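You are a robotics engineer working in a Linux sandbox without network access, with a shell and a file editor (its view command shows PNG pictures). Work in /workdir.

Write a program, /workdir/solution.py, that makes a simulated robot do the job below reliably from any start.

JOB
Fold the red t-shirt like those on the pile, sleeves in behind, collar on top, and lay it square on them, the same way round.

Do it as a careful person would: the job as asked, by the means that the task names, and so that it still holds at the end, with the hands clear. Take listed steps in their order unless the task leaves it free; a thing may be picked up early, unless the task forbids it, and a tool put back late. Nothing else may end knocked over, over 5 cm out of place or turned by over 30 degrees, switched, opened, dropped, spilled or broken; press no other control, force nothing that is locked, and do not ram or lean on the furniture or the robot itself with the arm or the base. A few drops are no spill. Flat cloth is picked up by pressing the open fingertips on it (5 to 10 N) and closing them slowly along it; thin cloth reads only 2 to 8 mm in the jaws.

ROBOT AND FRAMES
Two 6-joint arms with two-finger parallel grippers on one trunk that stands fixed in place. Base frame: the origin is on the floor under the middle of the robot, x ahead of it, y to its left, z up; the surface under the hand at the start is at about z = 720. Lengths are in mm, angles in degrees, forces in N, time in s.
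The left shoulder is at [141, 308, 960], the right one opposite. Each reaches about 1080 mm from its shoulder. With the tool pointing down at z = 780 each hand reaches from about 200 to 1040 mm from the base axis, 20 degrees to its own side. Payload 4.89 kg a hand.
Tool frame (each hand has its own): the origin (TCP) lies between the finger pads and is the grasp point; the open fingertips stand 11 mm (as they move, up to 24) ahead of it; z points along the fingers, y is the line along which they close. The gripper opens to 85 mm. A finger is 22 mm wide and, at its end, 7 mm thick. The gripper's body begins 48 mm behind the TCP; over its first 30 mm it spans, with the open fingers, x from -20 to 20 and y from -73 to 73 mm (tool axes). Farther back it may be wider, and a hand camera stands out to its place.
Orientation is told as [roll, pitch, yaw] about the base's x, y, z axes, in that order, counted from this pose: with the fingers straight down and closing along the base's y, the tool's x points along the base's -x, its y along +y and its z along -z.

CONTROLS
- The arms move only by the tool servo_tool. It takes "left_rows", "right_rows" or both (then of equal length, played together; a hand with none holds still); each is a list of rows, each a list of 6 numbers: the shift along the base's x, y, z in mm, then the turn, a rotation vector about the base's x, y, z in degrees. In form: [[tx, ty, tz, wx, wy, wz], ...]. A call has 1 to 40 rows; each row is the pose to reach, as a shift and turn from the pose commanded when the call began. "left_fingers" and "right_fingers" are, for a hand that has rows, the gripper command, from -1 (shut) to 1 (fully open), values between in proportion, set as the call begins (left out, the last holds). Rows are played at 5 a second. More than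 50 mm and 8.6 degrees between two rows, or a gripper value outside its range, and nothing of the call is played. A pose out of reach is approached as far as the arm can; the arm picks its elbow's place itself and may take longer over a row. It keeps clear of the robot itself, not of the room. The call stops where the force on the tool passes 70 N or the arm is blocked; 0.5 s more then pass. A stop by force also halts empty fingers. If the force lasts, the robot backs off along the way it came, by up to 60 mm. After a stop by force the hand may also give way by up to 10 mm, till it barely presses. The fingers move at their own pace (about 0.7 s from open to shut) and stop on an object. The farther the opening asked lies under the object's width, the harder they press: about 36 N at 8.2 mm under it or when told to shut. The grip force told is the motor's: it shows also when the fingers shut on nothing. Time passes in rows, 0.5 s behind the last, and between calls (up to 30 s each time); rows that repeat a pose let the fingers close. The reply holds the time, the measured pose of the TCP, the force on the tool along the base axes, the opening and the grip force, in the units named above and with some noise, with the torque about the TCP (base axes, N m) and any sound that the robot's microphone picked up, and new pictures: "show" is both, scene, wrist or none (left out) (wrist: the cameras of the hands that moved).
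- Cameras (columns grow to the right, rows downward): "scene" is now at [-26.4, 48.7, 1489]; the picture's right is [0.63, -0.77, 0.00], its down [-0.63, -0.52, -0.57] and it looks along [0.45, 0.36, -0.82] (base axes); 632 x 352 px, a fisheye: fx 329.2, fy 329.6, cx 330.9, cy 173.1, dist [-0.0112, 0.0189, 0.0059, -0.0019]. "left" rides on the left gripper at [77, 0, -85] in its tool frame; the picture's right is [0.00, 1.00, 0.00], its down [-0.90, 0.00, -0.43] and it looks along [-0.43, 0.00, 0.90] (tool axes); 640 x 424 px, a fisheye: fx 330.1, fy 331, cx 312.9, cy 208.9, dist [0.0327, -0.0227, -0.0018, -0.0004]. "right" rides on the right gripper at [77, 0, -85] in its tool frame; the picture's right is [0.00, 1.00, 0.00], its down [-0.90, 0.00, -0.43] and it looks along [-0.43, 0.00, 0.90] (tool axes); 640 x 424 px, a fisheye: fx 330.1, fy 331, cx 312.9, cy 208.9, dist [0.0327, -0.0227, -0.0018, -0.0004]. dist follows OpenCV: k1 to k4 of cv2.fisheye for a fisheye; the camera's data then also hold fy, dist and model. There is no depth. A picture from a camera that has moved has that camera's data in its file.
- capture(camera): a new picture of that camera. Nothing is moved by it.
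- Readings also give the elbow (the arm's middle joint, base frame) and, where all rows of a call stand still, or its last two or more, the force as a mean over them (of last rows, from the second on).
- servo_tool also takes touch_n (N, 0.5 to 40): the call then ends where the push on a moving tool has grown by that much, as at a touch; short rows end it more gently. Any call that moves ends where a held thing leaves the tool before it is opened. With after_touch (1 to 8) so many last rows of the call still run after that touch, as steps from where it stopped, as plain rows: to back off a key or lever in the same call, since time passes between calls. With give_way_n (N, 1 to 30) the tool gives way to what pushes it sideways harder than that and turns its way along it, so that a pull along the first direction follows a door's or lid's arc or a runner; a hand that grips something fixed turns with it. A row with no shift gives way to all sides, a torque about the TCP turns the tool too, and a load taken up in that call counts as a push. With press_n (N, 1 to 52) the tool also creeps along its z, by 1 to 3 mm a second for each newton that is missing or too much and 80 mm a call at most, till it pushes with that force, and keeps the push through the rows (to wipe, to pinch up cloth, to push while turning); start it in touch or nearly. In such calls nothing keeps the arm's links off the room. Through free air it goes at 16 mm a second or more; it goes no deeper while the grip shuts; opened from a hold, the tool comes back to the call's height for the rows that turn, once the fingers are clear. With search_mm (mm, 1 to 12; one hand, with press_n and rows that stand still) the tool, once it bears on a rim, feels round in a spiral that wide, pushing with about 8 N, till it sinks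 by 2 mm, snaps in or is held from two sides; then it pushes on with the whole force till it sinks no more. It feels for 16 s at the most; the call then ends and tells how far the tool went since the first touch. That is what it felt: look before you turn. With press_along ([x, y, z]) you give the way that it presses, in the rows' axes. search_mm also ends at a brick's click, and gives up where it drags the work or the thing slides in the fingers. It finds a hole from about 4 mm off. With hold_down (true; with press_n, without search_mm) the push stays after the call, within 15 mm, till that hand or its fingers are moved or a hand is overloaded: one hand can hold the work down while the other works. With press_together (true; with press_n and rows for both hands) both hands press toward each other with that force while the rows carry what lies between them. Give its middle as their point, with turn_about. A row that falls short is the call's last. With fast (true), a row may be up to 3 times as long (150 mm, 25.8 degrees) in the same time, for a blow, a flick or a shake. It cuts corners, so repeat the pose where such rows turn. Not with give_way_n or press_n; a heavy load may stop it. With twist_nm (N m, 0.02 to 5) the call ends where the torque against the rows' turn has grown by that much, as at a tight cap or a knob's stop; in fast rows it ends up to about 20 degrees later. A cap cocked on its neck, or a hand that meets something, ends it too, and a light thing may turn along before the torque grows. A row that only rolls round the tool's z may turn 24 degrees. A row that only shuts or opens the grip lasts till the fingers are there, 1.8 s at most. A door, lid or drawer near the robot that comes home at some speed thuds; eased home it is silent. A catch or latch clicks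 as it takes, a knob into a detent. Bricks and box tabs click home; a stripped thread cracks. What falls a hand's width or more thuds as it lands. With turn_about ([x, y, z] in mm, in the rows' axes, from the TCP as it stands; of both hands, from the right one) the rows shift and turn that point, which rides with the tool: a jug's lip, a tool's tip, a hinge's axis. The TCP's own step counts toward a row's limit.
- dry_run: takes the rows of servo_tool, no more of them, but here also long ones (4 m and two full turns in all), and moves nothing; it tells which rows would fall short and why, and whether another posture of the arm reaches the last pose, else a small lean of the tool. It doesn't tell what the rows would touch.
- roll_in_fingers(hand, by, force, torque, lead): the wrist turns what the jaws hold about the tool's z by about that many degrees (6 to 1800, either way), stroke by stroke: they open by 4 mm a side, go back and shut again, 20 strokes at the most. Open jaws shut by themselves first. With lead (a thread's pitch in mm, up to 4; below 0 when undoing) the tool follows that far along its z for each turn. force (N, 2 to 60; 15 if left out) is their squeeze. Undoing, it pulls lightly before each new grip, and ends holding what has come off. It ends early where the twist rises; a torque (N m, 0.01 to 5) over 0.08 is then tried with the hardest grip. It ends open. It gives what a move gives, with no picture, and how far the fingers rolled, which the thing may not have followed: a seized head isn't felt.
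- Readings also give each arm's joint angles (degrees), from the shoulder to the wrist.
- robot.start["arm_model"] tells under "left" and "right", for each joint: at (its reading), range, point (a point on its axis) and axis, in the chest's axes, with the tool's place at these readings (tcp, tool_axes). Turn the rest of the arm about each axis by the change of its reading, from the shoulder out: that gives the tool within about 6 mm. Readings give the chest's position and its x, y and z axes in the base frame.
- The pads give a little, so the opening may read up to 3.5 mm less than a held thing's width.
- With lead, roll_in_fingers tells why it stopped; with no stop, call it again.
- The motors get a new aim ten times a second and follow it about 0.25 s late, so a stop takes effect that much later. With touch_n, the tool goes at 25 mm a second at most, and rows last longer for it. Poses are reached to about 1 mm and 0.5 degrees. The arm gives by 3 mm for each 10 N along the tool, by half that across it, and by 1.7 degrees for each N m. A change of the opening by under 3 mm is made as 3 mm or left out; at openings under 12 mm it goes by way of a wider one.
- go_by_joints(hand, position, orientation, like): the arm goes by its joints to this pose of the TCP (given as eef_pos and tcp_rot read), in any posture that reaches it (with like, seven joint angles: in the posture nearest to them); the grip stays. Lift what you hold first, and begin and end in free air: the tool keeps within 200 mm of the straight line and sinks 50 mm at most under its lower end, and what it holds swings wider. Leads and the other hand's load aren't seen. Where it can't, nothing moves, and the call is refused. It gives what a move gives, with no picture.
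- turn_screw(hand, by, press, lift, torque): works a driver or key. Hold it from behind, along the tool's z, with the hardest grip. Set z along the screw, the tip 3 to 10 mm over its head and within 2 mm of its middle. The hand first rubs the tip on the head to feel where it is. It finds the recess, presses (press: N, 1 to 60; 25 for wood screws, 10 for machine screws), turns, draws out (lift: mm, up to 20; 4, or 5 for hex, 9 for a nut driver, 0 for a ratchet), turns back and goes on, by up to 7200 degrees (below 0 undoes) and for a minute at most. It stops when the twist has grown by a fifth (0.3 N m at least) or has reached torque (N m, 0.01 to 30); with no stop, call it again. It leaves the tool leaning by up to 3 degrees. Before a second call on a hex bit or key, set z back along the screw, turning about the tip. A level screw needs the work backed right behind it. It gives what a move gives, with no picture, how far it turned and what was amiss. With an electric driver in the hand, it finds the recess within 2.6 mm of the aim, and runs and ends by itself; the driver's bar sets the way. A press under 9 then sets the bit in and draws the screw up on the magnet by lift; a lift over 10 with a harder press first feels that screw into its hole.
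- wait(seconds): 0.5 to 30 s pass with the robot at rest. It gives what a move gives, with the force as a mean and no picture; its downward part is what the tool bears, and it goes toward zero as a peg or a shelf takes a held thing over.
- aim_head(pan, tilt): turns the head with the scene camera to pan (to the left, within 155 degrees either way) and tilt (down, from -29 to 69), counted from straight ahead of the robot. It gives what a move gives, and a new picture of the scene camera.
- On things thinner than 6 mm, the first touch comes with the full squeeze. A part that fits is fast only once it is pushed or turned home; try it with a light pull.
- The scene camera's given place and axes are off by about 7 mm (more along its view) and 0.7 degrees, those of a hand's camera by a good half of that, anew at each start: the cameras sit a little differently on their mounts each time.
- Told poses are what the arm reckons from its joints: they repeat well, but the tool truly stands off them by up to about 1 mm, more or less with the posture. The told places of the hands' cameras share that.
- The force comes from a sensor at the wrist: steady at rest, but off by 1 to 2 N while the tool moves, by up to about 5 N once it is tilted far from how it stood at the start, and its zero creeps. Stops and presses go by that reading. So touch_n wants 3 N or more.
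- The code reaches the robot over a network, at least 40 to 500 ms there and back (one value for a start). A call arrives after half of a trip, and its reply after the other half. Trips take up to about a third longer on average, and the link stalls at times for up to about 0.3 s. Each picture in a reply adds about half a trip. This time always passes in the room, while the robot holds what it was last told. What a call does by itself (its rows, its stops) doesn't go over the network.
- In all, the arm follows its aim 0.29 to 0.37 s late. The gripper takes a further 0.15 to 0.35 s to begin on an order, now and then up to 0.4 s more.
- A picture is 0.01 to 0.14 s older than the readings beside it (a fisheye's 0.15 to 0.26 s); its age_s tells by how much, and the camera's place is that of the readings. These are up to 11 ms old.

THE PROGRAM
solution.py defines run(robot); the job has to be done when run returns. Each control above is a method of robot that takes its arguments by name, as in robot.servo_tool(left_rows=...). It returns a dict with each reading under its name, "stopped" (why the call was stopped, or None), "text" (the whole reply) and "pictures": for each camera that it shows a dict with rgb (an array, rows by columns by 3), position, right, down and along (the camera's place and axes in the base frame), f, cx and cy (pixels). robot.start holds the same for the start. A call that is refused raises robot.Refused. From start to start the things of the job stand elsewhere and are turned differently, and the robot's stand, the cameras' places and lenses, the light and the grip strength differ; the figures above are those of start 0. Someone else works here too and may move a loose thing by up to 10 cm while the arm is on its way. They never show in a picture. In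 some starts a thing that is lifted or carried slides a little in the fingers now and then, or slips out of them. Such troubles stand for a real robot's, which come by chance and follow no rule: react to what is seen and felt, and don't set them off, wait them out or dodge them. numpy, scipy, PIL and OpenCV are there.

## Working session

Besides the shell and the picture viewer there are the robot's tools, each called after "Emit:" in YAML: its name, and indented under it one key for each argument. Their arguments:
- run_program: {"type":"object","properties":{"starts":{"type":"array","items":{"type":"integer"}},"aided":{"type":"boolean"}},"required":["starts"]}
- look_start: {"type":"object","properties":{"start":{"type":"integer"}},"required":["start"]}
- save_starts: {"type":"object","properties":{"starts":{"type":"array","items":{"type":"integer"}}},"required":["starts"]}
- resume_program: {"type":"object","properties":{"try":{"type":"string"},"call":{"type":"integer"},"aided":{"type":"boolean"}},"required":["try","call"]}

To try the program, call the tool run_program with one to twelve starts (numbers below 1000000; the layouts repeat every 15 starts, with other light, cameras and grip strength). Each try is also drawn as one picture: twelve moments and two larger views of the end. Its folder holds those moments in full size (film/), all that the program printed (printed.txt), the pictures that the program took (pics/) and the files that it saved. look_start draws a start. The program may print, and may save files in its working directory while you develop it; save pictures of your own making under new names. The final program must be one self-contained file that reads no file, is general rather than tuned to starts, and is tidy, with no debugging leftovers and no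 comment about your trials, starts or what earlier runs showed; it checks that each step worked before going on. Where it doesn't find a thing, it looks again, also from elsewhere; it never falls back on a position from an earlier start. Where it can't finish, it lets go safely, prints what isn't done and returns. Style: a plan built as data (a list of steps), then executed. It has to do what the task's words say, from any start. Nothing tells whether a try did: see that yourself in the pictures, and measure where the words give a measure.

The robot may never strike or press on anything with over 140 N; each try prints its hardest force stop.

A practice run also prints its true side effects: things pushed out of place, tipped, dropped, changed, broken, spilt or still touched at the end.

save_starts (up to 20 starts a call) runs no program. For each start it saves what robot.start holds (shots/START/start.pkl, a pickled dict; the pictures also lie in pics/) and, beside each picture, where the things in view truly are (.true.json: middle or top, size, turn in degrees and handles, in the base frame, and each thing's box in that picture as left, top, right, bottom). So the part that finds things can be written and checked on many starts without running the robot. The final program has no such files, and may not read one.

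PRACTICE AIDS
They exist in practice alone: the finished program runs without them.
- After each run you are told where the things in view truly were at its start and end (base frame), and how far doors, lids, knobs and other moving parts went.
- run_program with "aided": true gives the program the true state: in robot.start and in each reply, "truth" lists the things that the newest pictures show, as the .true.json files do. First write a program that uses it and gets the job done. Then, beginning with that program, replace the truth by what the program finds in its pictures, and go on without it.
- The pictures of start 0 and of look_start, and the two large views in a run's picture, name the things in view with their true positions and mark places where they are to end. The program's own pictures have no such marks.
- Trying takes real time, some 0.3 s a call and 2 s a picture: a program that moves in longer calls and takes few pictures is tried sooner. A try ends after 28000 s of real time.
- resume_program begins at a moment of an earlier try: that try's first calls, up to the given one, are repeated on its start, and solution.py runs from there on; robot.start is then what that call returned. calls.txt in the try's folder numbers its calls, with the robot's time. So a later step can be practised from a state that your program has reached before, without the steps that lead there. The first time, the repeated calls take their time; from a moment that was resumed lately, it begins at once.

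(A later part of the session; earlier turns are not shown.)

```bash
cd /workdir && ls src dev && wc -l src/* && cat src/10_head* src/20_arm*
```

```text
dev:
base.py
build.py
c1.py
cam.py
e1.py
e2.py
e3.py
ed.py
fin.py
fit1.py
fit2.py
fit3.py
fs.py
full.py
g1.py
h1.py
h2.py
h3.py
hh.py
k1.py
k10.py
k11.py
k12.py
k13.py
k14.py
k15.py
k16.py
k17.py
k18.py
k19.py
k2.py
k20.py
k21.py
k22.py
k23.py
k24.py
k25.py
k3.py
k4.py
k5.py
k6.py
k7.py
k8.py
k9.py
m1.py
m2.py
m3.py
mock.py
mockall.sh
mont.py
obs.py
off.py
p1.py
p2.py
p3.py
p4.py
p5.py
pp.py
q1.py
q2.py
r1.py
rec.py
seq.py
sheet.py
shots.py
sm.py
sv.py
t1.py
tv.py
v1.py
v2.py
v3.py
v4.py
x1.py
x2.py
x3.py
x4.py
y1.py
y2.py
y3.py
y4.py
z1.py
z2.py

src:
10_head.py
20_arm.py
30_motion.py
40_vision.py
45_shapes.py
50_eyes.py
60_handling.py
70_job.py
  128 src/10_head.py
  153 src/20_arm.py
  106 src/30_motion.py
  127 src/40_vision.py
  211 src/45_shapes.py
  198 src/50_eyes.py
  318 src/60_handling.py
  363 src/70_job.py
 1604 total
"""Fold a crumpled red t-shirt and lay it square on the pile of folded ones.

Lengths are in mm and angles in degrees, in the robot's base frame. A hand's pose is
[x, y, z, yaw, lean x, lean y]: the lean is how far, and which way, the fingers point off the vertical.
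"""
import collections
import contextlib
import copy
import itertools

import cv2
import numpy as np
from scipy import ndimage, optimize
from scipy.spatial import cKDTree
from scipy.spatial.transform import Rotation

HANDS = ("left", "right")
TABLE = 720.0            # about the height of the work surface
WALL_TOP = 1060.0        # the walls behind the mat and to its left are this high
CLUTTER_TOP = 830.0      # to its right lie things up to this height, and behind them stands a card that leans back
PLATE_FRONT = 170.0      # the plate that carries the arms ends here ...
PLATE_SIDE = 580.0       # ... and here,
PLATE_TOP = 800.0        # and is this high
LOOK_Z = 1220.0          # the hands look down from this height
HOVER_Z = 850.0          # and travel no lower than this
OPEN = 85.0              # the jaws' widest opening
FINGER = 22.0            # a finger's width
RIDGE = 33.0             # the cross fold is pinched up this high, so that the jaws hold its lowest layer too


class Trouble(Exception):
    """A step did not work out."""


class Missed(Trouble):
    """The shirt was not picked up, so the step can be begun again."""


class NoRoom(Trouble):
    """The hands can't make this move."""


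def other(hand):
    return HANDS[hand == "left"]


# ---------------------------------------------------------------- geometry

def norm(v):
    return np.sqrt(dot(v, v))


def unit(v):
    v = np.asarray(v, float)
    return v / (norm(v)[..., None] + 1e-9)


def heading(angle):
    a = np.radians(angle)
    return np.stack([np.cos(a), np.sin(a)], -1)


def bearing(v):
    v = np.asarray(v)
    return np.degrees(np.arctan2(v[..., 1], v[..., 0]))


def left_of(v):
    v = np.asarray(v)
    return np.stack([-v[..., 1], v[..., 0]], -1)


def dot(a, b):
    return np.einsum("...i,...i", a, b)


def wrap(angle, period=360.0):
    return (angle + period / 2) % period - period / 2


def pose(xy, z, yaw, lean=(0.0, 0.0)):
    """A pose, or an array of them if any argument is an array."""
    xy, lean = np.asarray(xy, float), np.asarray(lean, float)
    return np.stack(np.broadcast_arrays(xy[..., 0], xy[..., 1], z, yaw, lean[..., 0], lean[..., 1]), -1)


def raised(p, z):
    return pose(p[..., :2], z, p[..., 3], p[..., 4:])


def finer(way):
    """Waypoints with more put in between."""
    return np.vstack([*np.linspace(way[:-1], way[1:], 4, endpoint=False, axis=1), way[-1]])


def tool_axes(p):
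    """The tool's x, y and z at a pose, as the columns of a matrix."""
    way, (cos, sin) = unit(p[..., 4:]), np.split(heading(norm(p[..., 4:])), 2, -1)
    tilt = np.concatenate([(cos - 1) * way, sin], -1)
    level = [np.concatenate([v, 0 * sin], -1) + dot(v, way)[..., None] * tilt
             for v in (-heading(p[..., 3]), heading(p[..., 3] + 90))]
    return np.stack([*level, np.concatenate([sin * way, -cos], -1)], -1)


def tips_of(p, opening=0.0):
    """The place between the fingertips at a pose."""
    return p[..., :3] + fingertip_reach(opening) * tool_axes(p)[..., 2]


def with_tips_at(xy, z, yaw, lean=(0.0, 0.0), opening=0.0):
    p = pose(xy, z, yaw, lean)
    p[..., :3] += p[..., :3] - tips_of(p, opening)
    return p


def pose_from_reading(position, angles, yaw_near):
    turn = Rotation.from_euler("xyz", angles, degrees=True)
    down = turn.apply([0, 0, -1])
    lean = unit(down[:2]) * np.degrees(np.arccos(np.clip(-down[2], -1, 1)))
    upright = Rotation.from_rotvec([lean[1], -lean[0], 0], degrees=True).inv() * turn
    yaw = bearing(upright.apply([1, 0, 0]))
    return pose(position[:2], position[2], yaw_near + wrap(yaw - yaw_near), lean)


def fingertip_reach(opening):
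    """How far the fingertips stand ahead of the TCP."""
    return 24.0 - 13.0 * (opening / OPEN) ** 2


# ---------------------------------------------------------------- arms

class Arm:
    """Where an arm's parts are for a given hand pose, in the elbow-up posture."""

    HAND_BALLS = np.array([[0, 0, 0, 22], [0, 38, -55, 32], [0, -38, -55, 32], [0, 0, -110, 45],
                           [80, 0, -95, 26], [0, 0, -175, 42], [0, 0, -252, 47]], float)
    RADII = np.r_[HAND_BALLS[:, 3], 50, 62, 66, 66, 66, 85, 85, 85, 85, 93]

    def __init__(self, model, chest):
        at = np.array(model["point"], float)
        self.base = at[0] + chest
        self.side = np.sign(at[0, 1])
        axis = np.array(model["axis"][1], float)
        self.offset = abs((at[5] - at[0]) @ axis)
        in_plane = at - np.outer(at @ axis, axis)
        self.upper, self.fore = norm(in_plane[3] - in_plane[1]), norm(in_plane[4] - in_plane[3])
        self.wrist = norm(at[6] - at[5]) / np.sqrt(2)
        self.tool = self.wrist + norm(np.array(model["tcp"]) - at[6])

    def azimuth(self, xy):
        """The direction of the arm's plane with the wrist over this place."""
        v = np.asarray(xy) - self.base[:2]
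        return bearing(v) + self.side * np.degrees(np.arcsin(self.offset / np.maximum(norm(v), self.offset)))

    def balls(self, p):
        """The middles of balls that cover hand and arm, and the room left before the arm's limits."""
        axes = tool_axes(p)
        hand = p[..., None, :3] + self.HAND_BALLS[:, :3] @ np.swapaxes(axes, -1, -2)
        along = axes[..., 2]
        knuckle = p[..., :3] - self.tool * along
        azimuth = self.azimuth(knuckle[..., :2])
        flat = np.zeros(azimuth.shape + (1,))
        out = np.concatenate([heading(azimuth), flat], -1)
        across = np.concatenate([heading(azimuth + 90), flat], -1)
        link = unit(np.cross(along, across))
        inner = knuckle - self.wrist * link
        outer = inner + self.side * self.offset * across
        u, h = dot(outer - self.base, out), outer[..., 2] - self.base[2]
        span = np.hypot(u, h)
        rise = np.arctan2(h, u) + np.arccos(np.clip((self.upper ** 2 + span ** 2 - self.fore ** 2)
                                                    / (2 * self.upper * span + 1e-9), -1, 1))
        elbow = self.base + self.upper * (out * np.cos(rise)[..., None] + np.sin(rise)[..., None] * [0, 0, 1])
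        beside = -self.side * self.offset * across
        arm = np.stack([inner, outer] + [outer + (elbow - outer) * s for s in (0.25, 0.5, 0.75, 1.0)]
                       + [self.base + beside + (elbow - self.base) * s for s in (1.0, 0.67, 0.33, 0.0)], -2)
        roll = np.degrees(np.arctan2(dot(np.cross(link, axes[..., 0]), along), -dot(link, axes[..., 0])))
        rough = p[..., 3] - azimuth
        roll = rough + wrap(roll - rough)
        room = np.minimum.reduce([self.upper + self.fore - 15 - span, span - 150, u - 90, 3 * (168 - abs(roll)),
                                  3 * (68 - np.degrees(np.arcsin(np.minimum(abs(dot(along, across)), 1))))])
        return np.concatenate([hand, arm], -2), room

    def leaning_to_reach(self, poses):
        """Poses with the hand leaning about its fingertips, outward or inward, as far as it takes to be within reach."""
        p = np.array(poses, float).reshape(-1, 6)
        far, tips, short = norm(p[:, :2] - self.base[:2]) > 450, tips_of(p), np.arange(len(p))
        step = np.where(far, 4, -4)[:, None] * unit(p[:, :2] - self.base[:2])
        for turn in range(18):
            short = short[(self.balls(p[short])[1] < 12) & (norm(p[short, 4:]) < 60) & (far[short] | (turn < 4))]
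            if not len(short):
                break
            p[short, 4:] += step[short]
            p[short, :3] += tips[short] - tips_of(p[short])
        return p.reshape(np.shape(poses))


class Room:
    """The mat, what stands round it and the pile on it: how much room they leave for hands and cloth."""

    def __init__(self, arms):
        self.arms = arms
        self.middle = np.array([600.0, 0.0])
        self.mat = self.pile = None
        self.pile_top = TABLE

    def set_mat(self, mat):
        """Keep the mat, facing across its short way and away from the robot."""
        across = mat.forward if mat.size[0] < mat.size[1] else left_of(mat.forward)
        self.mat, self.middle = mat.facing(across * dot(across, mat.origin)), mat.origin

    def on_mat(self, xy):
        """How far a place lies inside the part of the mat that is in front of the robot."""
        return np.minimum(-self.mat.distance(xy), np.maximum(xy[..., 0] - PLATE_FRONT, abs(xy[..., 1]) - PLATE_SIDE))

    def for_cloth(self, xy):
        """The distance from a place to the nearest thing that cloth should not lie on."""
        return np.minimum(self.on_mat(xy), self.pile.distance(xy) - 25)

    def floor(self, xy):
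        """The highest thing that open fingers may meet at this place."""
        return self.pile_top if self.pile is not None and self.pile.distance(xy) < 65 else TABLE

    def off_pile(self, p):
        """The room that a hand leaves beside or above the pile."""
        return np.maximum(self.pile.distance(p[..., :2]) - 45, p[..., 2] - self.pile_top - 50)

    def rest_pose(self, hand, aside=0.0):
        arm = self.arms[hand]
        azimuth = bearing(self.middle - arm.base[:2]) + 45 * arm.side + aside
        return pose(arm.base[:2] + 430 * heading(azimuth), LOOK_Z, azimuth)

    def free(self, points):
        """The distance from points to the robot's plate and to what stands round the mat."""
        x, y, z = np.moveaxis(points, -1, 0)
        plate = np.maximum.reduce([x - PLATE_FRONT, abs(y) - PLATE_SIDE, z - PLATE_TOP])
        if self.mat is None:
            return plate
        (back, end), (along, across) = self.mat.size / 2, np.moveaxis(self.mat.local(points[..., :2]), -1, 0)
        clutter = np.minimum(z - CLUTTER_TOP, 0.45 * (z - TABLE) - 0.89 * (along - 20))
        round_mat = np.minimum.reduce([back - along, end - across, np.maximum(end + across, clutter)])
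        return np.minimum(plate, np.maximum(round_mat, z - WALL_TOP))

    def _round_arm(self, balls):
        margins = np.r_[np.full(7, 8), np.full(5, 12)]
        room = (self.free(balls[..., :12, :]) - Arm.RADII[:12] - margins).min(-1)
        table = (balls[..., 1:, 2] - Arm.RADII[1:]).min(-1) - TABLE
        return np.minimum(room, 4 * table)

    def for_hands(self, poses):
        """The least room that the hands' poses leave, to the arms' limits, the walls and each other. A hand with none rests."""
        (left, left_reach), (right, right_reach) = (self.arms[hand].balls(poses.get(hand, self.rest_pose(hand))) for hand in HANDS)
        gaps = norm(left[..., :, None, :] - right[..., None, :, :]) - Arm.RADII[:, None] - Arm.RADII
        return np.min(np.broadcast_arrays(left_reach, right_reach, self._round_arm(left), self._round_arm(right),
                                          gaps.min((-1, -2)) - 10), 0)

    def for_two(self, places, z, period=180, parted=0.0):
        """The room for two hands over two places, turned along the line between them, for both ways to share them."""
        rooms = []
        for hands in (HANDS, HANDS[::-1]):
            poses = {}
            for hand, xy, facing in zip(hands, places, places[::-1]):
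                azimuth = self.arms[hand].azimuth(xy)
                poses[hand] = pose(xy, z, azimuth + wrap(bearing(facing - xy) - azimuth, period), parted * unit(facing - xy))
                if z > HOVER_Z:
                    poses[hand] = self.arms[hand].leaning_to_reach(poses[hand])
            rooms.append(self.for_hands(poses))
        return np.array(rooms)

    def for_lift(self, stations):
        """Like for_two, for hands close together across a folded shirt, through stations of (frame, how far along, height)."""
        return np.min(np.broadcast_arrays(*(self.for_two([frame.at(along, 68), frame.at(along, -68)], z, 360, 8 * (z > HOVER_Z))
                                            for frame, along, z in stations)), 0)

    def places(self, step=40.0, turn=15.0):
        """Places on the free part of the mat, each with every direction."""
        ticks = np.arange(-640.0, 641.0, step)
        xy = self.middle + np.stack(np.meshgrid(ticks, ticks), -1).reshape(-1, 2)
        xy = xy[self.for_cloth(xy) > 100]
        angles = np.arange(-180.0, 180.0, turn)
        return np.repeat(xy, len(angles), 0), np.tile(angles, len(xy))
```

```bash
cd /workdir && cat src/30_motion* src/40_vision*
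```

```text
# ---------------------------------------------------------------- motion

class Hands:
    """Moves the two hands through poses and keeps their latest readings."""

    def __init__(self, robot):
        self.robot, self.reading = robot, robot.start
        chest = np.array(robot.start["chest position"], float)
        self.arms = {hand: Arm(robot.start["arm_model"][hand], chest) for hand in HANDS}
        self.room = Room(self.arms)
        self.at = {hand: self.measured(hand) for hand in HANDS}

    def measured(self, hand):
        joints = self.reading[hand + "_joint angles"]
        return pose_from_reading(self.reading[hand + "_eef_pos"], self.reading[hand + "_tcp_rot"],
                                 self.arms[hand].side * (joints[6] - joints[0]))

    def opening(self, hand):
        return self.reading[hand + "_gripper_width"]

    def rows(self, paths, speed, spin):
        """Poses at five a second along the paths, which have equally many waypoints."""
        ways = {hand: np.vstack([self.at[hand], path]) for hand, path in paths.items()}
        legs = np.stack([np.diff(way, axis=0) for way in ways.values()])
        turns = np.hypot(legs[..., 3], norm(legs[..., 4:]))
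        times = np.maximum(norm(legs[..., :3]) / speed, turns / spin).max(0) * 5
        times = np.r_[0, np.cumsum(np.where(times < 0.01, 1.0, times))]
        ticks = np.linspace(0, times[-1], int(np.ceil(times[-1] - 1e-6)) + 1)[1:]
        return {hand: np.stack([np.interp(ticks, times, part) for part in way.T], -1) for hand, way in ways.items()}

    def steps_to(self, hand, poses):
        """Poses as the shifts and turns that lead to them from where the hand is."""
        origin = self.at[hand]
        turn = Rotation.from_matrix(tool_axes(poses) @ tool_axes(origin).T).as_rotvec(degrees=True)
        return np.c_[poses[:, :3] - origin[:3], turn].round(3).tolist()

    def can_follow(self, paths):
        reply = self.robot.dry_run(**{hand + "_rows": self.steps_to(hand, path) for hand, path in paths.items()})
        return "would fall short" not in reply["text"]

    def move(self, paths, speed=240.0, spin=35.0, grips=None, **options):
        """Move along waypoints. Tells whether the move went to its end."""
        return self.play(self.rows(paths, speed, spin), grips, **options)

    def play(self, rows, grips=None, **options):
        count, first = len(next(iter(rows.values()))), 0
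        while first < count:
            turned = np.max([abs(way[first:first + 40, 3] - self.at[hand][3]) for hand, way in rows.items()], 0)
            last = first + int(np.sum(np.maximum.accumulate(turned) < 160))
            call = dict(options)
            for hand, way in rows.items():
                call[hand + "_rows"] = self.steps_to(hand, way[first:last])
            for hand, opening in (grips or {}).items():
                call[hand + "_fingers"] = 2 * opening / OPEN - 1
            self.reading, grips = self.robot.servo_tool(**call), None
            astray = False
            for hand, way in rows.items():
                off = self.measured(hand) - way[last - 1]
                lost = norm(off[:3]) > 15 or norm(off[3:]) > 5
                pressed = "press_n" in options
                self.at[hand] = self.measured(hand) if lost or pressed or self.reading["stopped"] else way[last - 1]
                astray |= lost and not pressed
            if astray or self.reading["stopped"]:
                return False
            first = last
        return True

    def grip(self, grips, **options):
        self.move({hand: [self.at[hand]] for hand in grips}, grips=grips, **options)

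    def swing(self, hand, start, goal, heights=(HOVER_Z, np.inf)):
        """Waypoints from one pose to another: to a height within bounds, round the arm's base and on to the goal."""
        arm = self.arms[hand]
        ends = [raised(p, np.clip(p[2], *heights)) for p in (start, goal)]
        share = np.linspace(0, 1, 7)
        way = ends[0] + np.outer(share, ends[1] - ends[0])
        radial = np.array([p[:2] - arm.base[:2] for p in ends])
        way[:, :2] = arm.base[:2] + (np.interp(share, (0, 1), norm(radial))[:, None]
                                     * heading(np.interp(share, (0, 1), bearing(radial))))
        way[1:-1] = arm.leaning_to_reach(way[1:-1])
        return np.vstack([way, goal])

    def travel(self, goals, grips=None):
        """Bring empty hands to poses, by the route that keeps them clearest. A hand with none rests."""
        rest = {hand: self.room.rest_pose(hand) for hand in HANDS}
        goals = {**rest, **goals}
        routes = [[goals], *([{hand: goals[hand]} for hand in order] for order in (HANDS, HANDS[::-1])),
                  *([{b: rest[b]}, {a: goals[a]}, {b: goals[b]}] for a, b in (HANDS, HANDS[::-1])), [rest, goals]]
        options = []
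        for route, heights in itertools.product(routes, ((HOVER_Z, np.inf), (1000.0, np.inf), (HOVER_Z, HOVER_Z))):
            at, legs, rooms = dict(self.at), [], []
            for stage in route:
                legs.append({hand: self.swing(hand, at[hand], goal, heights) for hand, goal in stage.items()})
                rooms += [*self.room.for_hands({**at, **{hand: finer([at[hand], *way]) for hand, way in legs[-1].items()}})]
                at.update(stage)
            options.append((np.sum(np.minimum(np.array(rooms) - 10, 0) ** 2) + 30 * len(legs), min(rooms), legs))
            if min(rooms) > 10:
                break
        _, room, legs = min(options, key=lambda option: option[0])
        if room < min(rooms[0], rooms[-1], 0) - 10:
            raise NoRoom("the hands have no clear way there")
        for leg in legs:
            opening = {hand: width for hand, width in (grips or {}).items() if hand in leg}
            if not self.move(leg, speed=400, spin=80, grips=opening, fast=True):
                raise Trouble("an arm did not get where it was sent")

# ---------------------------------------------------------------- pictures

def box_corners(x, y, z):
    return np.array(list(itertools.product(x, y, z)), float)


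class Picture:
    """A fisheye picture and the camera that took it."""

    def __init__(self, data, hand_pose=None, opening=OPEN):
        self.rgb = np.asarray(data["rgb"])
        self.origin = np.array(data["position"], float)
        self.axes = np.array([data["right"], data["down"], data["along"]], float)
        self.focal = np.array([data["f"], data.get("fy", data["f"])])
        self.centre = np.array([data["cx"], data["cy"]])
        self.dist = np.r_[np.array(data.get("dist", np.zeros(4)))[::-1], 1.0]
        self.clear = np.zeros(self.rgb.shape[:2], np.uint8)
        cv2.circle(self.clear, tuple(self.centre.astype(int)), int(self.focal[0]), 1, -1)
        self.clear[[0, -1]] = self.clear[:, [0, -1]] = 0
        if hand_pose is not None:
            for box in self.gripper_boxes(opening):
                shadow = self.project(hand_pose[:3] + box @ tool_axes(hand_pose).T)
                cv2.fillConvexPoly(self.clear, cv2.convexHull(shadow.astype(np.int32)), 0)

    @staticmethod
    def gripper_boxes(opening):
        pad, tip = opening / 2, fingertip_reach(opening)
        yield box_corners((-22, 22), (-80, 80), (-80, -52))
        for side in (1, -1):
            yield box_corners((-14, 14), side * np.array([pad - 5, pad + 16]), (-30, tip + 5))
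            yield box_corners((-20, 20), side * np.array([pad - 15, pad + 34]), (-60, -20))

    def _bent(self, angle):
        return angle * np.polyval(self.dist, angle ** 2)

    def project(self, points):
        v = (points - self.origin) @ self.axes.T
        radius = norm(v[..., :2]) + 1e-9
        angle = np.minimum(np.arctan2(radius, v[..., 2]), 1.45)
        return self.centre + self.focal * v[..., :2] * (self._bent(angle) / radius)[..., None]

    def rays(self, pixels):
        q = (pixels - self.centre) / self.focal
        angle = bent = norm(q)
        for _ in range(6):
            angle = angle + bent - self._bent(angle)
        return np.concatenate([unit(q) * np.sin(angle)[..., None], np.cos(angle)[..., None]], -1) @ self.axes

    def on_plane(self, pixels, z):
        rays = self.rays(pixels)
        return self.origin[:2] + rays[..., :2] * ((z - self.origin[2]) / rays[..., 2:])


class TopView:
    """Pictures laid out on a level plane, rows along x and columns along y; earlier pictures lie on top."""

    def __init__(self, pictures, middle, half, z, cell):
        self.cell, self.z, self.origin = cell, z, np.asarray(middle, float) - half
        ticks = np.arange(0, 2 * half, cell)
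        points = np.stack(np.meshgrid(ticks + self.origin[0], ticks + self.origin[1], [z], indexing="ij"), -1)[:, :, 0]
        self.rgb = np.zeros(points.shape, np.uint8)
        self.seen = np.zeros(points.shape[:2], bool)
        for picture in pictures:
            pixels = picture.project(points).astype(np.float32)
            fresh = (cv2.remap(picture.clear, pixels, None, cv2.INTER_NEAREST) > 0) & ~self.seen
            self.rgb[fresh] = cv2.remap(picture.rgb, pixels, None, cv2.INTER_LINEAR)[fresh]
            self.seen |= fresh
        self.colours, self.grid = Colours(self.rgb), points[..., :2]

    def place(self, cells):
        return self.origin + self.cell * np.asarray(cells, float)

    def cells(self, places):
        return (np.asarray(places) - self.origin) / self.cell

    def points(self, mask):
        return self.place(np.argwhere(mask))

    def sample(self, values, places):
        cells = np.moveaxis(self.cells(places), -1, 0)
        return ndimage.map_coordinates(values, cells, output=float, order=1, mode="nearest")

    def cut_off(self, mask):
        """The places where a patch runs out of sight."""
        return self.points(mask & ndimage.binary_dilation(~self.seen, iterations=3, border_value=1))

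    def outline(self, mask):
        contours, _ = cv2.findContours(mask.astype(np.uint8), cv2.RETR_EXTERNAL, cv2.CHAIN_APPROX_NONE)
        ring = self.place(max(contours, key=len)[:, 0, ::-1])
        ring = ndimage.gaussian_filter1d(ring, 1.5, axis=0, mode="wrap")
        if dot(left_of(ring), np.roll(ring, -1, 0)).sum() < 0:
            ring = ring[::-1]
        return Outline(resampled(np.vstack([ring, ring[:1]]), Outline.STEP)[:-1])


def resampled(line, step):
    length = np.r_[0, np.cumsum(norm(np.diff(line, axis=0)))]
    ticks = np.linspace(0, length[-1], max(int(round(length[-1] / step)), 1) + 1)
    return np.stack([np.interp(ticks, length, part) for part in line.T], -1)


class Colours:
    """Sorts the cells of a view by colour, relative to how the mat looks in it."""

    def __init__(self, rgb):
        smooth = cv2.GaussianBlur(rgb.astype(np.float32) / 255, (0, 0), 0.8)
        self.hue, self.saturation, self.value = hue, saturation, value = np.moveaxis(
            cv2.cvtColor(smooth, cv2.COLOR_RGB2HSV), -1, 0)
        self.red = (abs(wrap(hue + 3)) < 19) & (saturation > 0.28) & (value > 0.08)
        blue = (abs(hue - 214) < 19) & (saturation > 0.2) & (value > 0.08)
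        mat_hue, mat_saturation = (np.median(hue[blue]), np.percentile(saturation[blue], 70)) if blue.any() else (210, 0.5)
        self.mat = (abs(hue - mat_hue) < 12) & (saturation > 0.68 * mat_saturation) & (value > 0.08)
        self.dyed = (abs(wrap(hue - mat_hue)) > 13) & (saturation > 0.3) & (value > 0.15) & ~self.red


def largest_patch(mask, cleaning=1):
    labels, count = ndimage.label(ndimage.binary_opening(mask, iterations=cleaning))
    if count == 0:
        return labels > 0
    return labels == 1 + np.argmax(np.bincount(labels.ravel())[1:])


def hull_of(mask):
    hull = np.zeros(mask.shape, np.uint8)
    cv2.fillConvexPoly(hull, cv2.convexHull(cv2.findNonZero(mask.astype(np.uint8))), 1)
    return hull > 0
```

```bash
cd /workdir && cat src/45_shapes* src/50_eyes*
```

```text
# ---------------------------------------------------------------- shapes

class Frame:
    """A place on the table with a direction, or an array of them: `along` runs that way and `across` to its left."""

    def __init__(self, origin, forward):
        self.origin, self.forward = np.asarray(origin, float), np.asarray(forward, float)

    def __getitem__(self, index):
        part = copy.copy(self)
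        part.origin, part.forward = self.origin[index], self.forward[index]
        return part

    def local(self, xy):
        return np.stack([dot(xy - self.origin, self.forward), dot(xy - self.origin, left_of(self.forward))], -1)

    def at(self, along, across=0.0):
        along, across = np.asarray(along)[..., None], np.asarray(across)[..., None]
        return self.origin + along * self.forward + across * left_of(self.forward)


class Rectangle(Frame):
    def __init__(self, middle, forward, length, width):
        super().__init__(middle, forward)
        self.size = np.array([length, width])

    def distance(self, xy):
        outside = abs(self.local(xy)) - self.size / 2
        return norm(np.maximum(outside, 0)) + np.minimum(outside.max(-1), 0)

    def local_corners(self):
        return self.size / 2 * [[1, 1], [-1, 1], [-1, -1], [1, -1]]

    def corners(self):
        return self.at(*self.local_corners().T)

    def facing(self, direction):
        """The same rectangle, with the side that lies most nearly that way as its front."""
        turns = int(np.round(wrap(bearing(direction) - bearing(self.forward)) / 90))
        return Rectangle(self.origin, heading(bearing(self.forward) + 90 * turns), *np.roll(self.size, turns))

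    @staticmethod
    def fitted(ring):
        """The rectangle that most of an outline runs along."""
        middle, size, angle = cv2.minAreaRect(ring.astype(np.float32))
        fit = np.r_[middle, angle, size]
        for slack in (12.0, 3.0):
            fit = optimize.least_squares(lambda q: Rectangle(q[:2], heading(q[2]), *q[3:]).distance(ring), fit,
                                         loss="cauchy", f_scale=slack).x
        return Rectangle(fit[:2], heading(fit[2]), *fit[3:])

    def reaching(self, ring):
        """The same rectangle with its front moved to the foremost point of an outline."""
        back, front = -self.size[0] / 2, self.local(ring)[:, 0].max()
        return Rectangle(self.at((back + front) / 2), self.forward, front - back, self.size[1])


def hollow(shape, ring):
    """How deep an outline dips in the middle of a rectangle's front, as it does at the neck."""
    along, across = shape.local(ring).T
    near, share = along > shape.size[0] / 4, abs(across) / shape.size[1]
    return along[near & (share > 0.2) & (share < 0.36)].max(initial=0) - along[near & (share < 0.08)].max(initial=0)


def folded_shape(ring):
    """The rectangle round a folded shirt, whose front is the side with the neck."""
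    box = Rectangle.fitted(ring)
    sides = [box.facing(heading(bearing(box.forward) + turn)) for turn in (0, 90, 180, 270)]
    return max(sides, key=lambda side: hollow(side, ring)).reaching(ring)


class Outline:
    """A closed, counter-clockwise line of points STEP apart."""

    STEP = 4.0

    def __init__(self, ring):
        self.ring, self.tree = ring, cKDTree(ring)
        self.outward = -left_of(unit(np.roll(ring, -2, 0) - np.roll(ring, 2, 0)))
        self.before = bearing(np.roll(ring, 2, 0) - np.roll(ring, 10, 0))
        self.after = bearing(np.roll(ring, -10, 0) - np.roll(ring, -2, 0))
        self.turn = wrap(bearing(np.roll(ring, -7, 0) - ring) - bearing(ring - np.roll(ring, 7, 0)))
        self.corners = np.flatnonzero((self.turn > 35) & (self.turn == ndimage.maximum_filter1d(self.turn, 11, mode="wrap")))

    def nearest(self, xy):
        return self.ring[self.tree.query(xy)[1]]

    def nearest_corner(self, xy):
        return min(self.ring[self.corners], key=lambda corner: norm(corner - xy))

    def farthest(self, direction):
        return self.ring[np.argmax(self.ring @ direction)]

    def straight_from(self, index):
        """How far the outline runs straight on from one of its points, on the side where that is farther."""
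        lengths = []
        for way in (1, -1):
            run = self.ring[(index + way * np.arange(3, 55)) % len(self.ring)]
            off_chord = abs((run - run[0]) @ left_of(unit(run - run[0])).T)
            lengths.append(self.STEP * np.argmax(np.r_[np.triu(off_chord).max(0) > 12, True]))
        return max(lengths)

    def edge(self, frame, outward, within):
        """The straight line along the part that faces one way and lies within bounds in a frame.

        Gives it as a frame that faces outward, and how far that part stands out from it.
        """
        local = frame.local(self.ring)
        part = self.ring[(self.outward @ outward > 0.3) & (local > within[0]).all(1) & (local < within[1]).all(1)]
        if len(part) < 10:
            raise Trouble("an edge of the shirt is not where it should be")
        *way, x, y = cv2.fitLine(part.astype(np.float32), cv2.DIST_HUBER, 2.0, 0.01, 0.01).ravel()
        line = Frame((x, y), left_of(way) * np.sign(left_of(way) @ outward))
        return line, line.local(part)[:, 0].max()


class Pattern:
    """The outline of the shirt lying flat, in a frame that runs from the middle of the hem to the collar."""

    HEM, ARMPIT, CUFF, TIP, HORN, NAPE = np.array([(0, 160), (262, 160), (238, 203), (320, 250), (428, 54), (412, 0)], float)

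    def __init__(self, drawn_in=0.0):
        seam, self.corner = (self.TIP + self.HORN) / 2, self.HEM - (0, drawn_in)
        half = [("hem", (0, 0), self.corner), ("side", self.corner, self.ARMPIT - (40, drawn_in / 2)),
                ("cuff", self.CUFF, self.TIP), ("sleeve", self.TIP, seam), ("shoulder", seam, self.HORN),
                ("neck", self.HORN, self.NAPE)]
        points, outward, parts = [], [], []
        for (name, start, end), side in itertools.product(half, (1, -1)):
            line = resampled(np.array([start, end], float), 9.0)
            points.append((line[1:] + line[:-1]) / 2 * (1, side))
            outward += [left_of(unit(line[-1] - line[0])) * (1, side)] * len(points[-1])
            parts += [(name, side)] * len(points[-1])
        self.points, self.outward, self.parts = np.vstack(points), np.array(outward), parts

    def chosen(self, names, sides=(1, -1)):
        return np.array([name in names and side in sides for name, side in self.parts])

    def _agreement(self, outline, origins, angles, use):
        frames = Frame(origins[:, None], heading(angles)[:, None])
        points = frames.at(*self.points[use].T)
        outward = frames.at(*self.outward[use].T) - frames.origin
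        distance, index = outline.tree.query(points)
        facing = np.clip((dot(outward, outline.outward[index]) - 0.6) / 0.25, 0, 1)
        return points, outward, dot(outline.ring[index] - points, outward), distance, facing

    def agreement(self, outline, frame, use, slack=8.0):
        """Which share of these parts of the pattern runs along the outline."""
        *_, distance, facing = self._agreement(outline, frame.origin[None], bearing(frame.forward)[None], use)
        return float(np.mean(facing * np.exp(-(distance / slack) ** 4)))

    def _settled(self, outline, origins, angles, use):
        for slack in (25, 25, 20, 15, 12, 9, 7, 7):
            points, outward, off, distance, facing = self._agreement(outline, origins, angles, use)
            weight = facing * np.exp(-(distance / slack) ** 2)
            centres = points.mean(1)
            effect = np.dstack([outward, dot(left_of(points - centres[:, None]), outward) / 200])
            normal = np.einsum("hn,hni,hnj->hij", weight, effect, effect) + 0.3 * np.eye(3)
            step = np.linalg.solve(normal, np.einsum("hn,hni,hn->hi", weight, effect, off)[..., None])[..., 0]
            origins = origins + step[:, :2] + left_of(origins - centres) * step[:, 2:] / 200
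            angles = angles + np.degrees(step[:, 2] / 200)
        return origins, angles

    def refit(self, outline, frame, use):
        """The frame near this one in which these parts of the pattern lie on the outline."""
        origins, angles = self._settled(outline, frame.origin[None], bearing(frame.forward)[None], use)
        return Frame(origins[0], heading(angles[0]))

    def match(self, outline, anchors, use, stray):
        """Lay parts of the pattern on the outline, trying each anchor on each corner. Gives the best frame and score."""
        origins, angles = [], []
        for (anchor, before, after), corner in itertools.product(anchors, outline.corners):
            for angle in (outline.before[corner] - bearing(anchor - before), outline.after[corner] - bearing(after - anchor)):
                origins.append(outline.ring[corner] - Frame((0, 0), heading(angle)).at(*anchor))
                angles.append(angle)
        if not angles:
            return Frame(outline.ring[0], (1, 0)), 0.0
        origins, angles = self._settled(outline, np.array(origins), np.array(angles), use)
        *_, distance, facing = self._agreement(outline, origins, angles, use)
        scores = np.mean(facing * np.exp(-(distance / 8.0) ** 4), 1)
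        along, across = np.moveaxis(Frame(origins[:, None], heading(angles)[:, None]).local(outline.ring), -1, 0)
        scores -= np.mean(stray(along, across), 1)
        best = np.argmax(scores)
        return Frame(origins[best], heading(angles[best])), float(scores[best])

    @staticmethod
    def _anchor(corner, toward_hem, toward_neck, side):
        corner, before, after = (np.array(p) * (1, side) for p in (corner, toward_neck, toward_hem))
        return (corner, before, after) if side > 0 else (corner, after, before)

    @classmethod
    def find_hem(cls, outline):
        """The frame and score of the hem with the sides next to it. Its corners may be drawn in a little."""
        def stray(along, across):
            return 2 * ((along < -20) | (along < 170) & (abs(across) > cls.HEM[1] + 25))

        found = []
        for pattern in map(cls, (0.0, 7.0, 14.0)):
            anchors = [cls._anchor(pattern.corner, (0, 0), cls.ARMPIT, side) for side in (1, -1)]
            found.append(pattern.match(outline, anchors, pattern.chosen(("hem", "side")), stray))
        return max(found, key=lambda match: match[1])

    def find_sleeve(self, outline):
        """The frame, score and side of the sleeve that best shows with its shoulder and the neck."""
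        found = []
        for side in (1, -1):
            use = self.chosen(("cuff", "sleeve", "shoulder"), (side,)) | self.chosen(("neck",))
            anchors = [self._anchor(self.TIP, self.CUFF, self.HORN, side), self._anchor(self.CUFF, self.ARMPIT, self.TIP, side)]
            found.append(self.match(outline, anchors, use, lambda along, across: along > self.HORN[0] + 30) + (side,))
        return max(found, key=lambda match: match[1])


# ---------------------------------------------------------------- looking

class Shirt:
    """The red shirt as a view from above shows it."""

    def __init__(self, view):
        colours, self.view = view.colours, view
        red = largest_patch(colours.red)
        if red.sum() * view.cell ** 2 < 8000:
            raise Trouble("the red shirt is not in sight")
        pale = (colours.saturation < 0.24) | (abs(colours.hue - 45) < 20)
        printed = pale & hull_of(red) & (colours.value > 0.9 * np.median(colours.value[red]))
        printed = ndimage.binary_opening(printed, iterations=2)
        self.mask = ndimage.binary_fill_holes(largest_patch(red | ndimage.binary_dilation(printed)))
        self.points, self.outline = view.points(self.mask), view.outline(self.mask)
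        self.area = len(self.points) * view.cell ** 2
        self.print_area = (printed & self.mask).sum() * view.cell ** 2
        self.middle = (self.points.min(0) + self.points.max(0)) / 2
        self.depths = view.cell * (ndimage.distance_transform_edt(self.mask) - ndimage.distance_transform_edt(~self.mask))

    def depth(self, places):
        """How far inside the outline these places lie; below zero outside it."""
        return self.view.sample(self.depths, places)

    def covers(self, place):
        return self.depth(place[None])[0] > 0

    def inside(self, tip, by=18.0):
        """A place just inside a tip of the outline, and the way that the tip points."""
        out = unit(tip - self.points[norm(self.points - tip) < 45].mean(0))
        return tip - by * out, out

    def bulk(self, tip):
        """Which share of the ground round a tip is covered: little where a thin corner sticks out."""
        return np.sum(norm(self.points - tip) < 55) * self.view.cell ** 2 / (np.pi * 55 ** 2)

    def tips(self):
        """The corners of the outline. First come thin ones with a straight flank, as a sleeve or the hem has."""
        outline = self.outline
        return outline.ring[sorted(outline.corners, key=lambda i: self.bulk(outline.ring[i]) - 0.0015 * outline.straight_from(i))]


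class Eyes:
    """Takes pictures with the hands' cameras and finds things in them."""

    def __init__(self, hands):
        self.hands, self.room = hands, hands.room
        start = hands.reading["pictures"]
        self.mount = {hand: (start[hand]["position"] - hands.at[hand][:3]) @ tool_axes(hands.at[hand])
                      for hand in HANDS}
        self.first_pictures = [Picture(start[name], hands.at.get(name)) for name in (*HANDS, "scene")]
        self.error = {hand: np.zeros(2) for hand in HANDS}
        self.asides = itertools.cycle((0.0, -20.0, 20.0))

    def picture(self, hand):
        at = self.hands.at[hand]
        picture = Picture(self.hands.robot.capture(camera=hand)["pictures"][hand], at, self.hands.opening(hand))
        picture.origin[:2] -= self.error[hand] @ [heading(at[3]), heading(at[3] + 90)]
        return picture

    def pose_with_camera_at(self, hand, xy, z, yaw, lean=(0.0, 0.0)):
        p = pose(xy, z, yaw, lean)
        p[:2] -= (tool_axes(p) @ self.mount[hand])[:2]
        return p

    def within_reach(self, hand, xy, reach=560.0):
        base = self.hands.arms[hand].base[:2]
        return base + unit(xy - base) * np.clip(norm(xy - base), 300, reach)

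    def look_pose(self, hand, target, forward, aside=0.0, z=LOOK_Z):
        """A pose that has the target in the middle of the part of the picture that the fingers leave free."""
        height = z + 85 - TABLE
        camera = self.within_reach(hand, target - 0.2 * height * forward + aside * left_of(forward),
                                   560 + 0.8 * (LOOK_Z - z))
        slant = unit(target - camera) * np.degrees(np.arctan2(norm(target - camera), height))
        p = self.pose_with_camera_at(hand, camera, z, bearing(forward), slant - 17 * forward)
        return self.hands.arms[hand].leaning_to_reach(p)

    def look(self, target):
        """A picture of a place from either hand; the one from more nearly above comes first."""
        forward = unit(target)
        options = [{hand: self.look_pose(hand, target, forward, apart * self.hands.arms[hand].side) for hand in HANDS}
                   for apart in (120, 160, 210, 280, 360)]
        goals = max(options, key=lambda option: min(self.room.for_hands(option), 5))
        self.hands.travel(goals, grips=dict.fromkeys(HANDS, OPEN))
        return sorted(map(self.picture, HANDS), key=lambda picture: norm(picture.origin[:2] - target))

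    def look_closely(self, target):
        """One picture from nearer by, with the other hand out of the way."""
        hand = min(HANDS, key=lambda hand: norm(self.hands.arms[hand].base[:2] - target))
        forward = unit(target - self.hands.arms[hand].base[:2])
        self.hands.travel({hand: self.look_pose(hand, target, forward, z=1130.0)}, grips=dict.fromkeys(HANDS, OPEN))
        return self.picture(hand)

    def look_round(self):
        """Pictures of the whole work surface, from elsewhere than the last time."""
        pictures, aside = [], next(self.asides)
        for back, turn in ((0, 0), (35, 0), (0, -45)):
            goals = {hand: self.room.rest_pose(hand, aside) for hand in HANDS}
            for hand, goal in goals.items():
                goal[2:] += [-2 * back, turn * self.hands.arms[hand].side, *(-back * heading(goal[3]))]
            self.hands.travel(goals, grips=dict.fromkeys(HANDS, OPEN))
            pictures += map(self.picture, HANDS)
        return pictures

    def spot_shirt(self, pictures):
        """Roughly where the shirt is: the largest red patch on or against the mat. With none, where to search."""
        view = TopView(pictures, self.room.middle, 900, TABLE, 4.0)
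        near_mat = ndimage.distance_transform_edt(~largest_patch(view.colours.mat, 2)) * view.cell < 150
        points = view.points(largest_patch(view.colours.red & near_mat))
        return points.mean(0) if len(points) * view.cell ** 2 > 3000 else self.room.middle

    def shirt(self, near, z=TABLE + 4):
        """The whole shirt from above. Looks again if it isn't where expected or is cut off."""
        for _ in range(4):
            pictures = self.look(near)
            try:
                shirt = Shirt(TopView(pictures, near, 480, z, 2.0))
            except Trouble:
                near = self.spot_shirt(pictures + self.look_round())
                continue
            if norm(shirt.middle - near) > 90:
                near = shirt.middle
                continue
            cut = shirt.view.cut_off(shirt.mask)
            if len(cut):
                shirt = Shirt(TopView(pictures + self.look((cut.mean(0) + near) / 2), shirt.middle, 480, z, 2.0))
            return shirt
        raise Trouble("the red shirt is not in sight")

    def has_moved(self, shirt, hand):
        """Whether the shirt under a hand no longer lies as it was seen."""
        view = TopView([self.picture(hand)], self.hands.at[hand][:2], 130, shirt.view.z, 3.0)
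        depth = shirt.depth(view.grid)
        changed = view.colours.mat & (depth > 20) | view.colours.red & (depth < -50) & (self.room.on_mat(view.grid) > 30)
        return changed.sum() * view.cell ** 2 > 1500

    def mat(self, pictures):
        """The rectangle that most pictures show as mat."""
        votes = 0
        for picture in pictures:
            view = TopView([picture], self.room.middle, 1000, TABLE, 4.0)
            counts = view.seen & (norm(view.grid - picture.origin[:2]) < 850) & (view.grid[..., 0] > PLATE_FRONT - 20)
            votes = votes + counts * np.where(view.colours.mat, 1.0, -0.7)
        patch = largest_patch(votes > 0, 4)
        if patch.sum() * view.cell ** 2 < 3e5:
            raise Trouble("the mat is not in sight")
        return Rectangle.fitted(view.outline(patch).ring)

    def top_of_pile(self, pictures, near, half, z, cell):
        """The view, and the patch of it that the uppermost folded shirt fills."""
        view = TopView(pictures, near, half, z, cell)
        dyed = view.colours.dyed & (self.room.mat.distance(view.grid) < 15)
        patch = largest_patch(dyed, int(16 / cell))
        if patch.sum() * cell ** 2 < 8000:
            raise Trouble("the pile is not in sight")
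        alike = abs(wrap(view.colours.hue - np.median(view.colours.hue[patch]))) < 30
        return view, ndimage.binary_fill_holes(largest_patch(dyed & alike, 2))

    def spot_pile(self, pictures):
        view, patch = self.top_of_pile(pictures, self.room.middle, 800, TABLE + 35, 4.0)
        return view.points(patch).mean(0)

    def pile(self, near):
        """The uppermost folded shirt, with its collar to the front and with its rounded edges, which lie in shade."""
        for _ in range(4):
            picture = self.look_closely(near)
            try:
                view, patch = self.top_of_pile([picture], near, 320, self.room.pile_top - 6, 1.5)
            except Trouble:
                near = self.spot_pile(self.look_round())
                continue
            ring = view.outline(patch).ring
            if not len(view.cut_off(patch)) and norm(ring.mean(0) - near) < 60:
                shape = folded_shape(ring)
                return Rectangle(shape.origin, shape.forward, *(shape.size + 12))
            near = ring.mean(0)
        raise Trouble("the pile is not wholly in sight")

    def calibrate(self, hand, landmark):
        """Find by how much a camera misplaces things: turned about itself, it has to see the shirt stay put."""
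        camera = self.within_reach(hand, landmark - 170 * unit(landmark - self.hands.arms[hand].base[:2]), 580)
        yaws = bearing(landmark - camera) + np.array([-45.0, 45.0])
        views = []
        for yaw in yaws:
            self.hands.travel({hand: self.pose_with_camera_at(hand, camera, LOOK_Z, yaw)})
            views.append(TopView([self.picture(hand)], landmark, 300, TABLE, 1.5))
        first, second = (view.colours.red.astype(np.float32) for view in views)
        inner = np.s_[16:-16, 16:-16]
        both = ndimage.binary_erosion(views[0].seen & views[1].seen, np.ones((33, 33))).astype(np.float32)
        misfit = cv2.matchTemplate(first, second[inner], cv2.TM_SQDIFF, mask=both[inner])
        if misfit.min() < 0.05 * (second * both).sum() - 100:
            shift = 1.5 * (np.array(np.unravel_index(misfit.argmin(), misfit.shape)) - 16)
            turns = [np.array([heading(yaw), heading(yaw + 90)]).T for yaw in yaws]
            self.error[hand] += np.linalg.solve(turns[0] - turns[1], shift)
```

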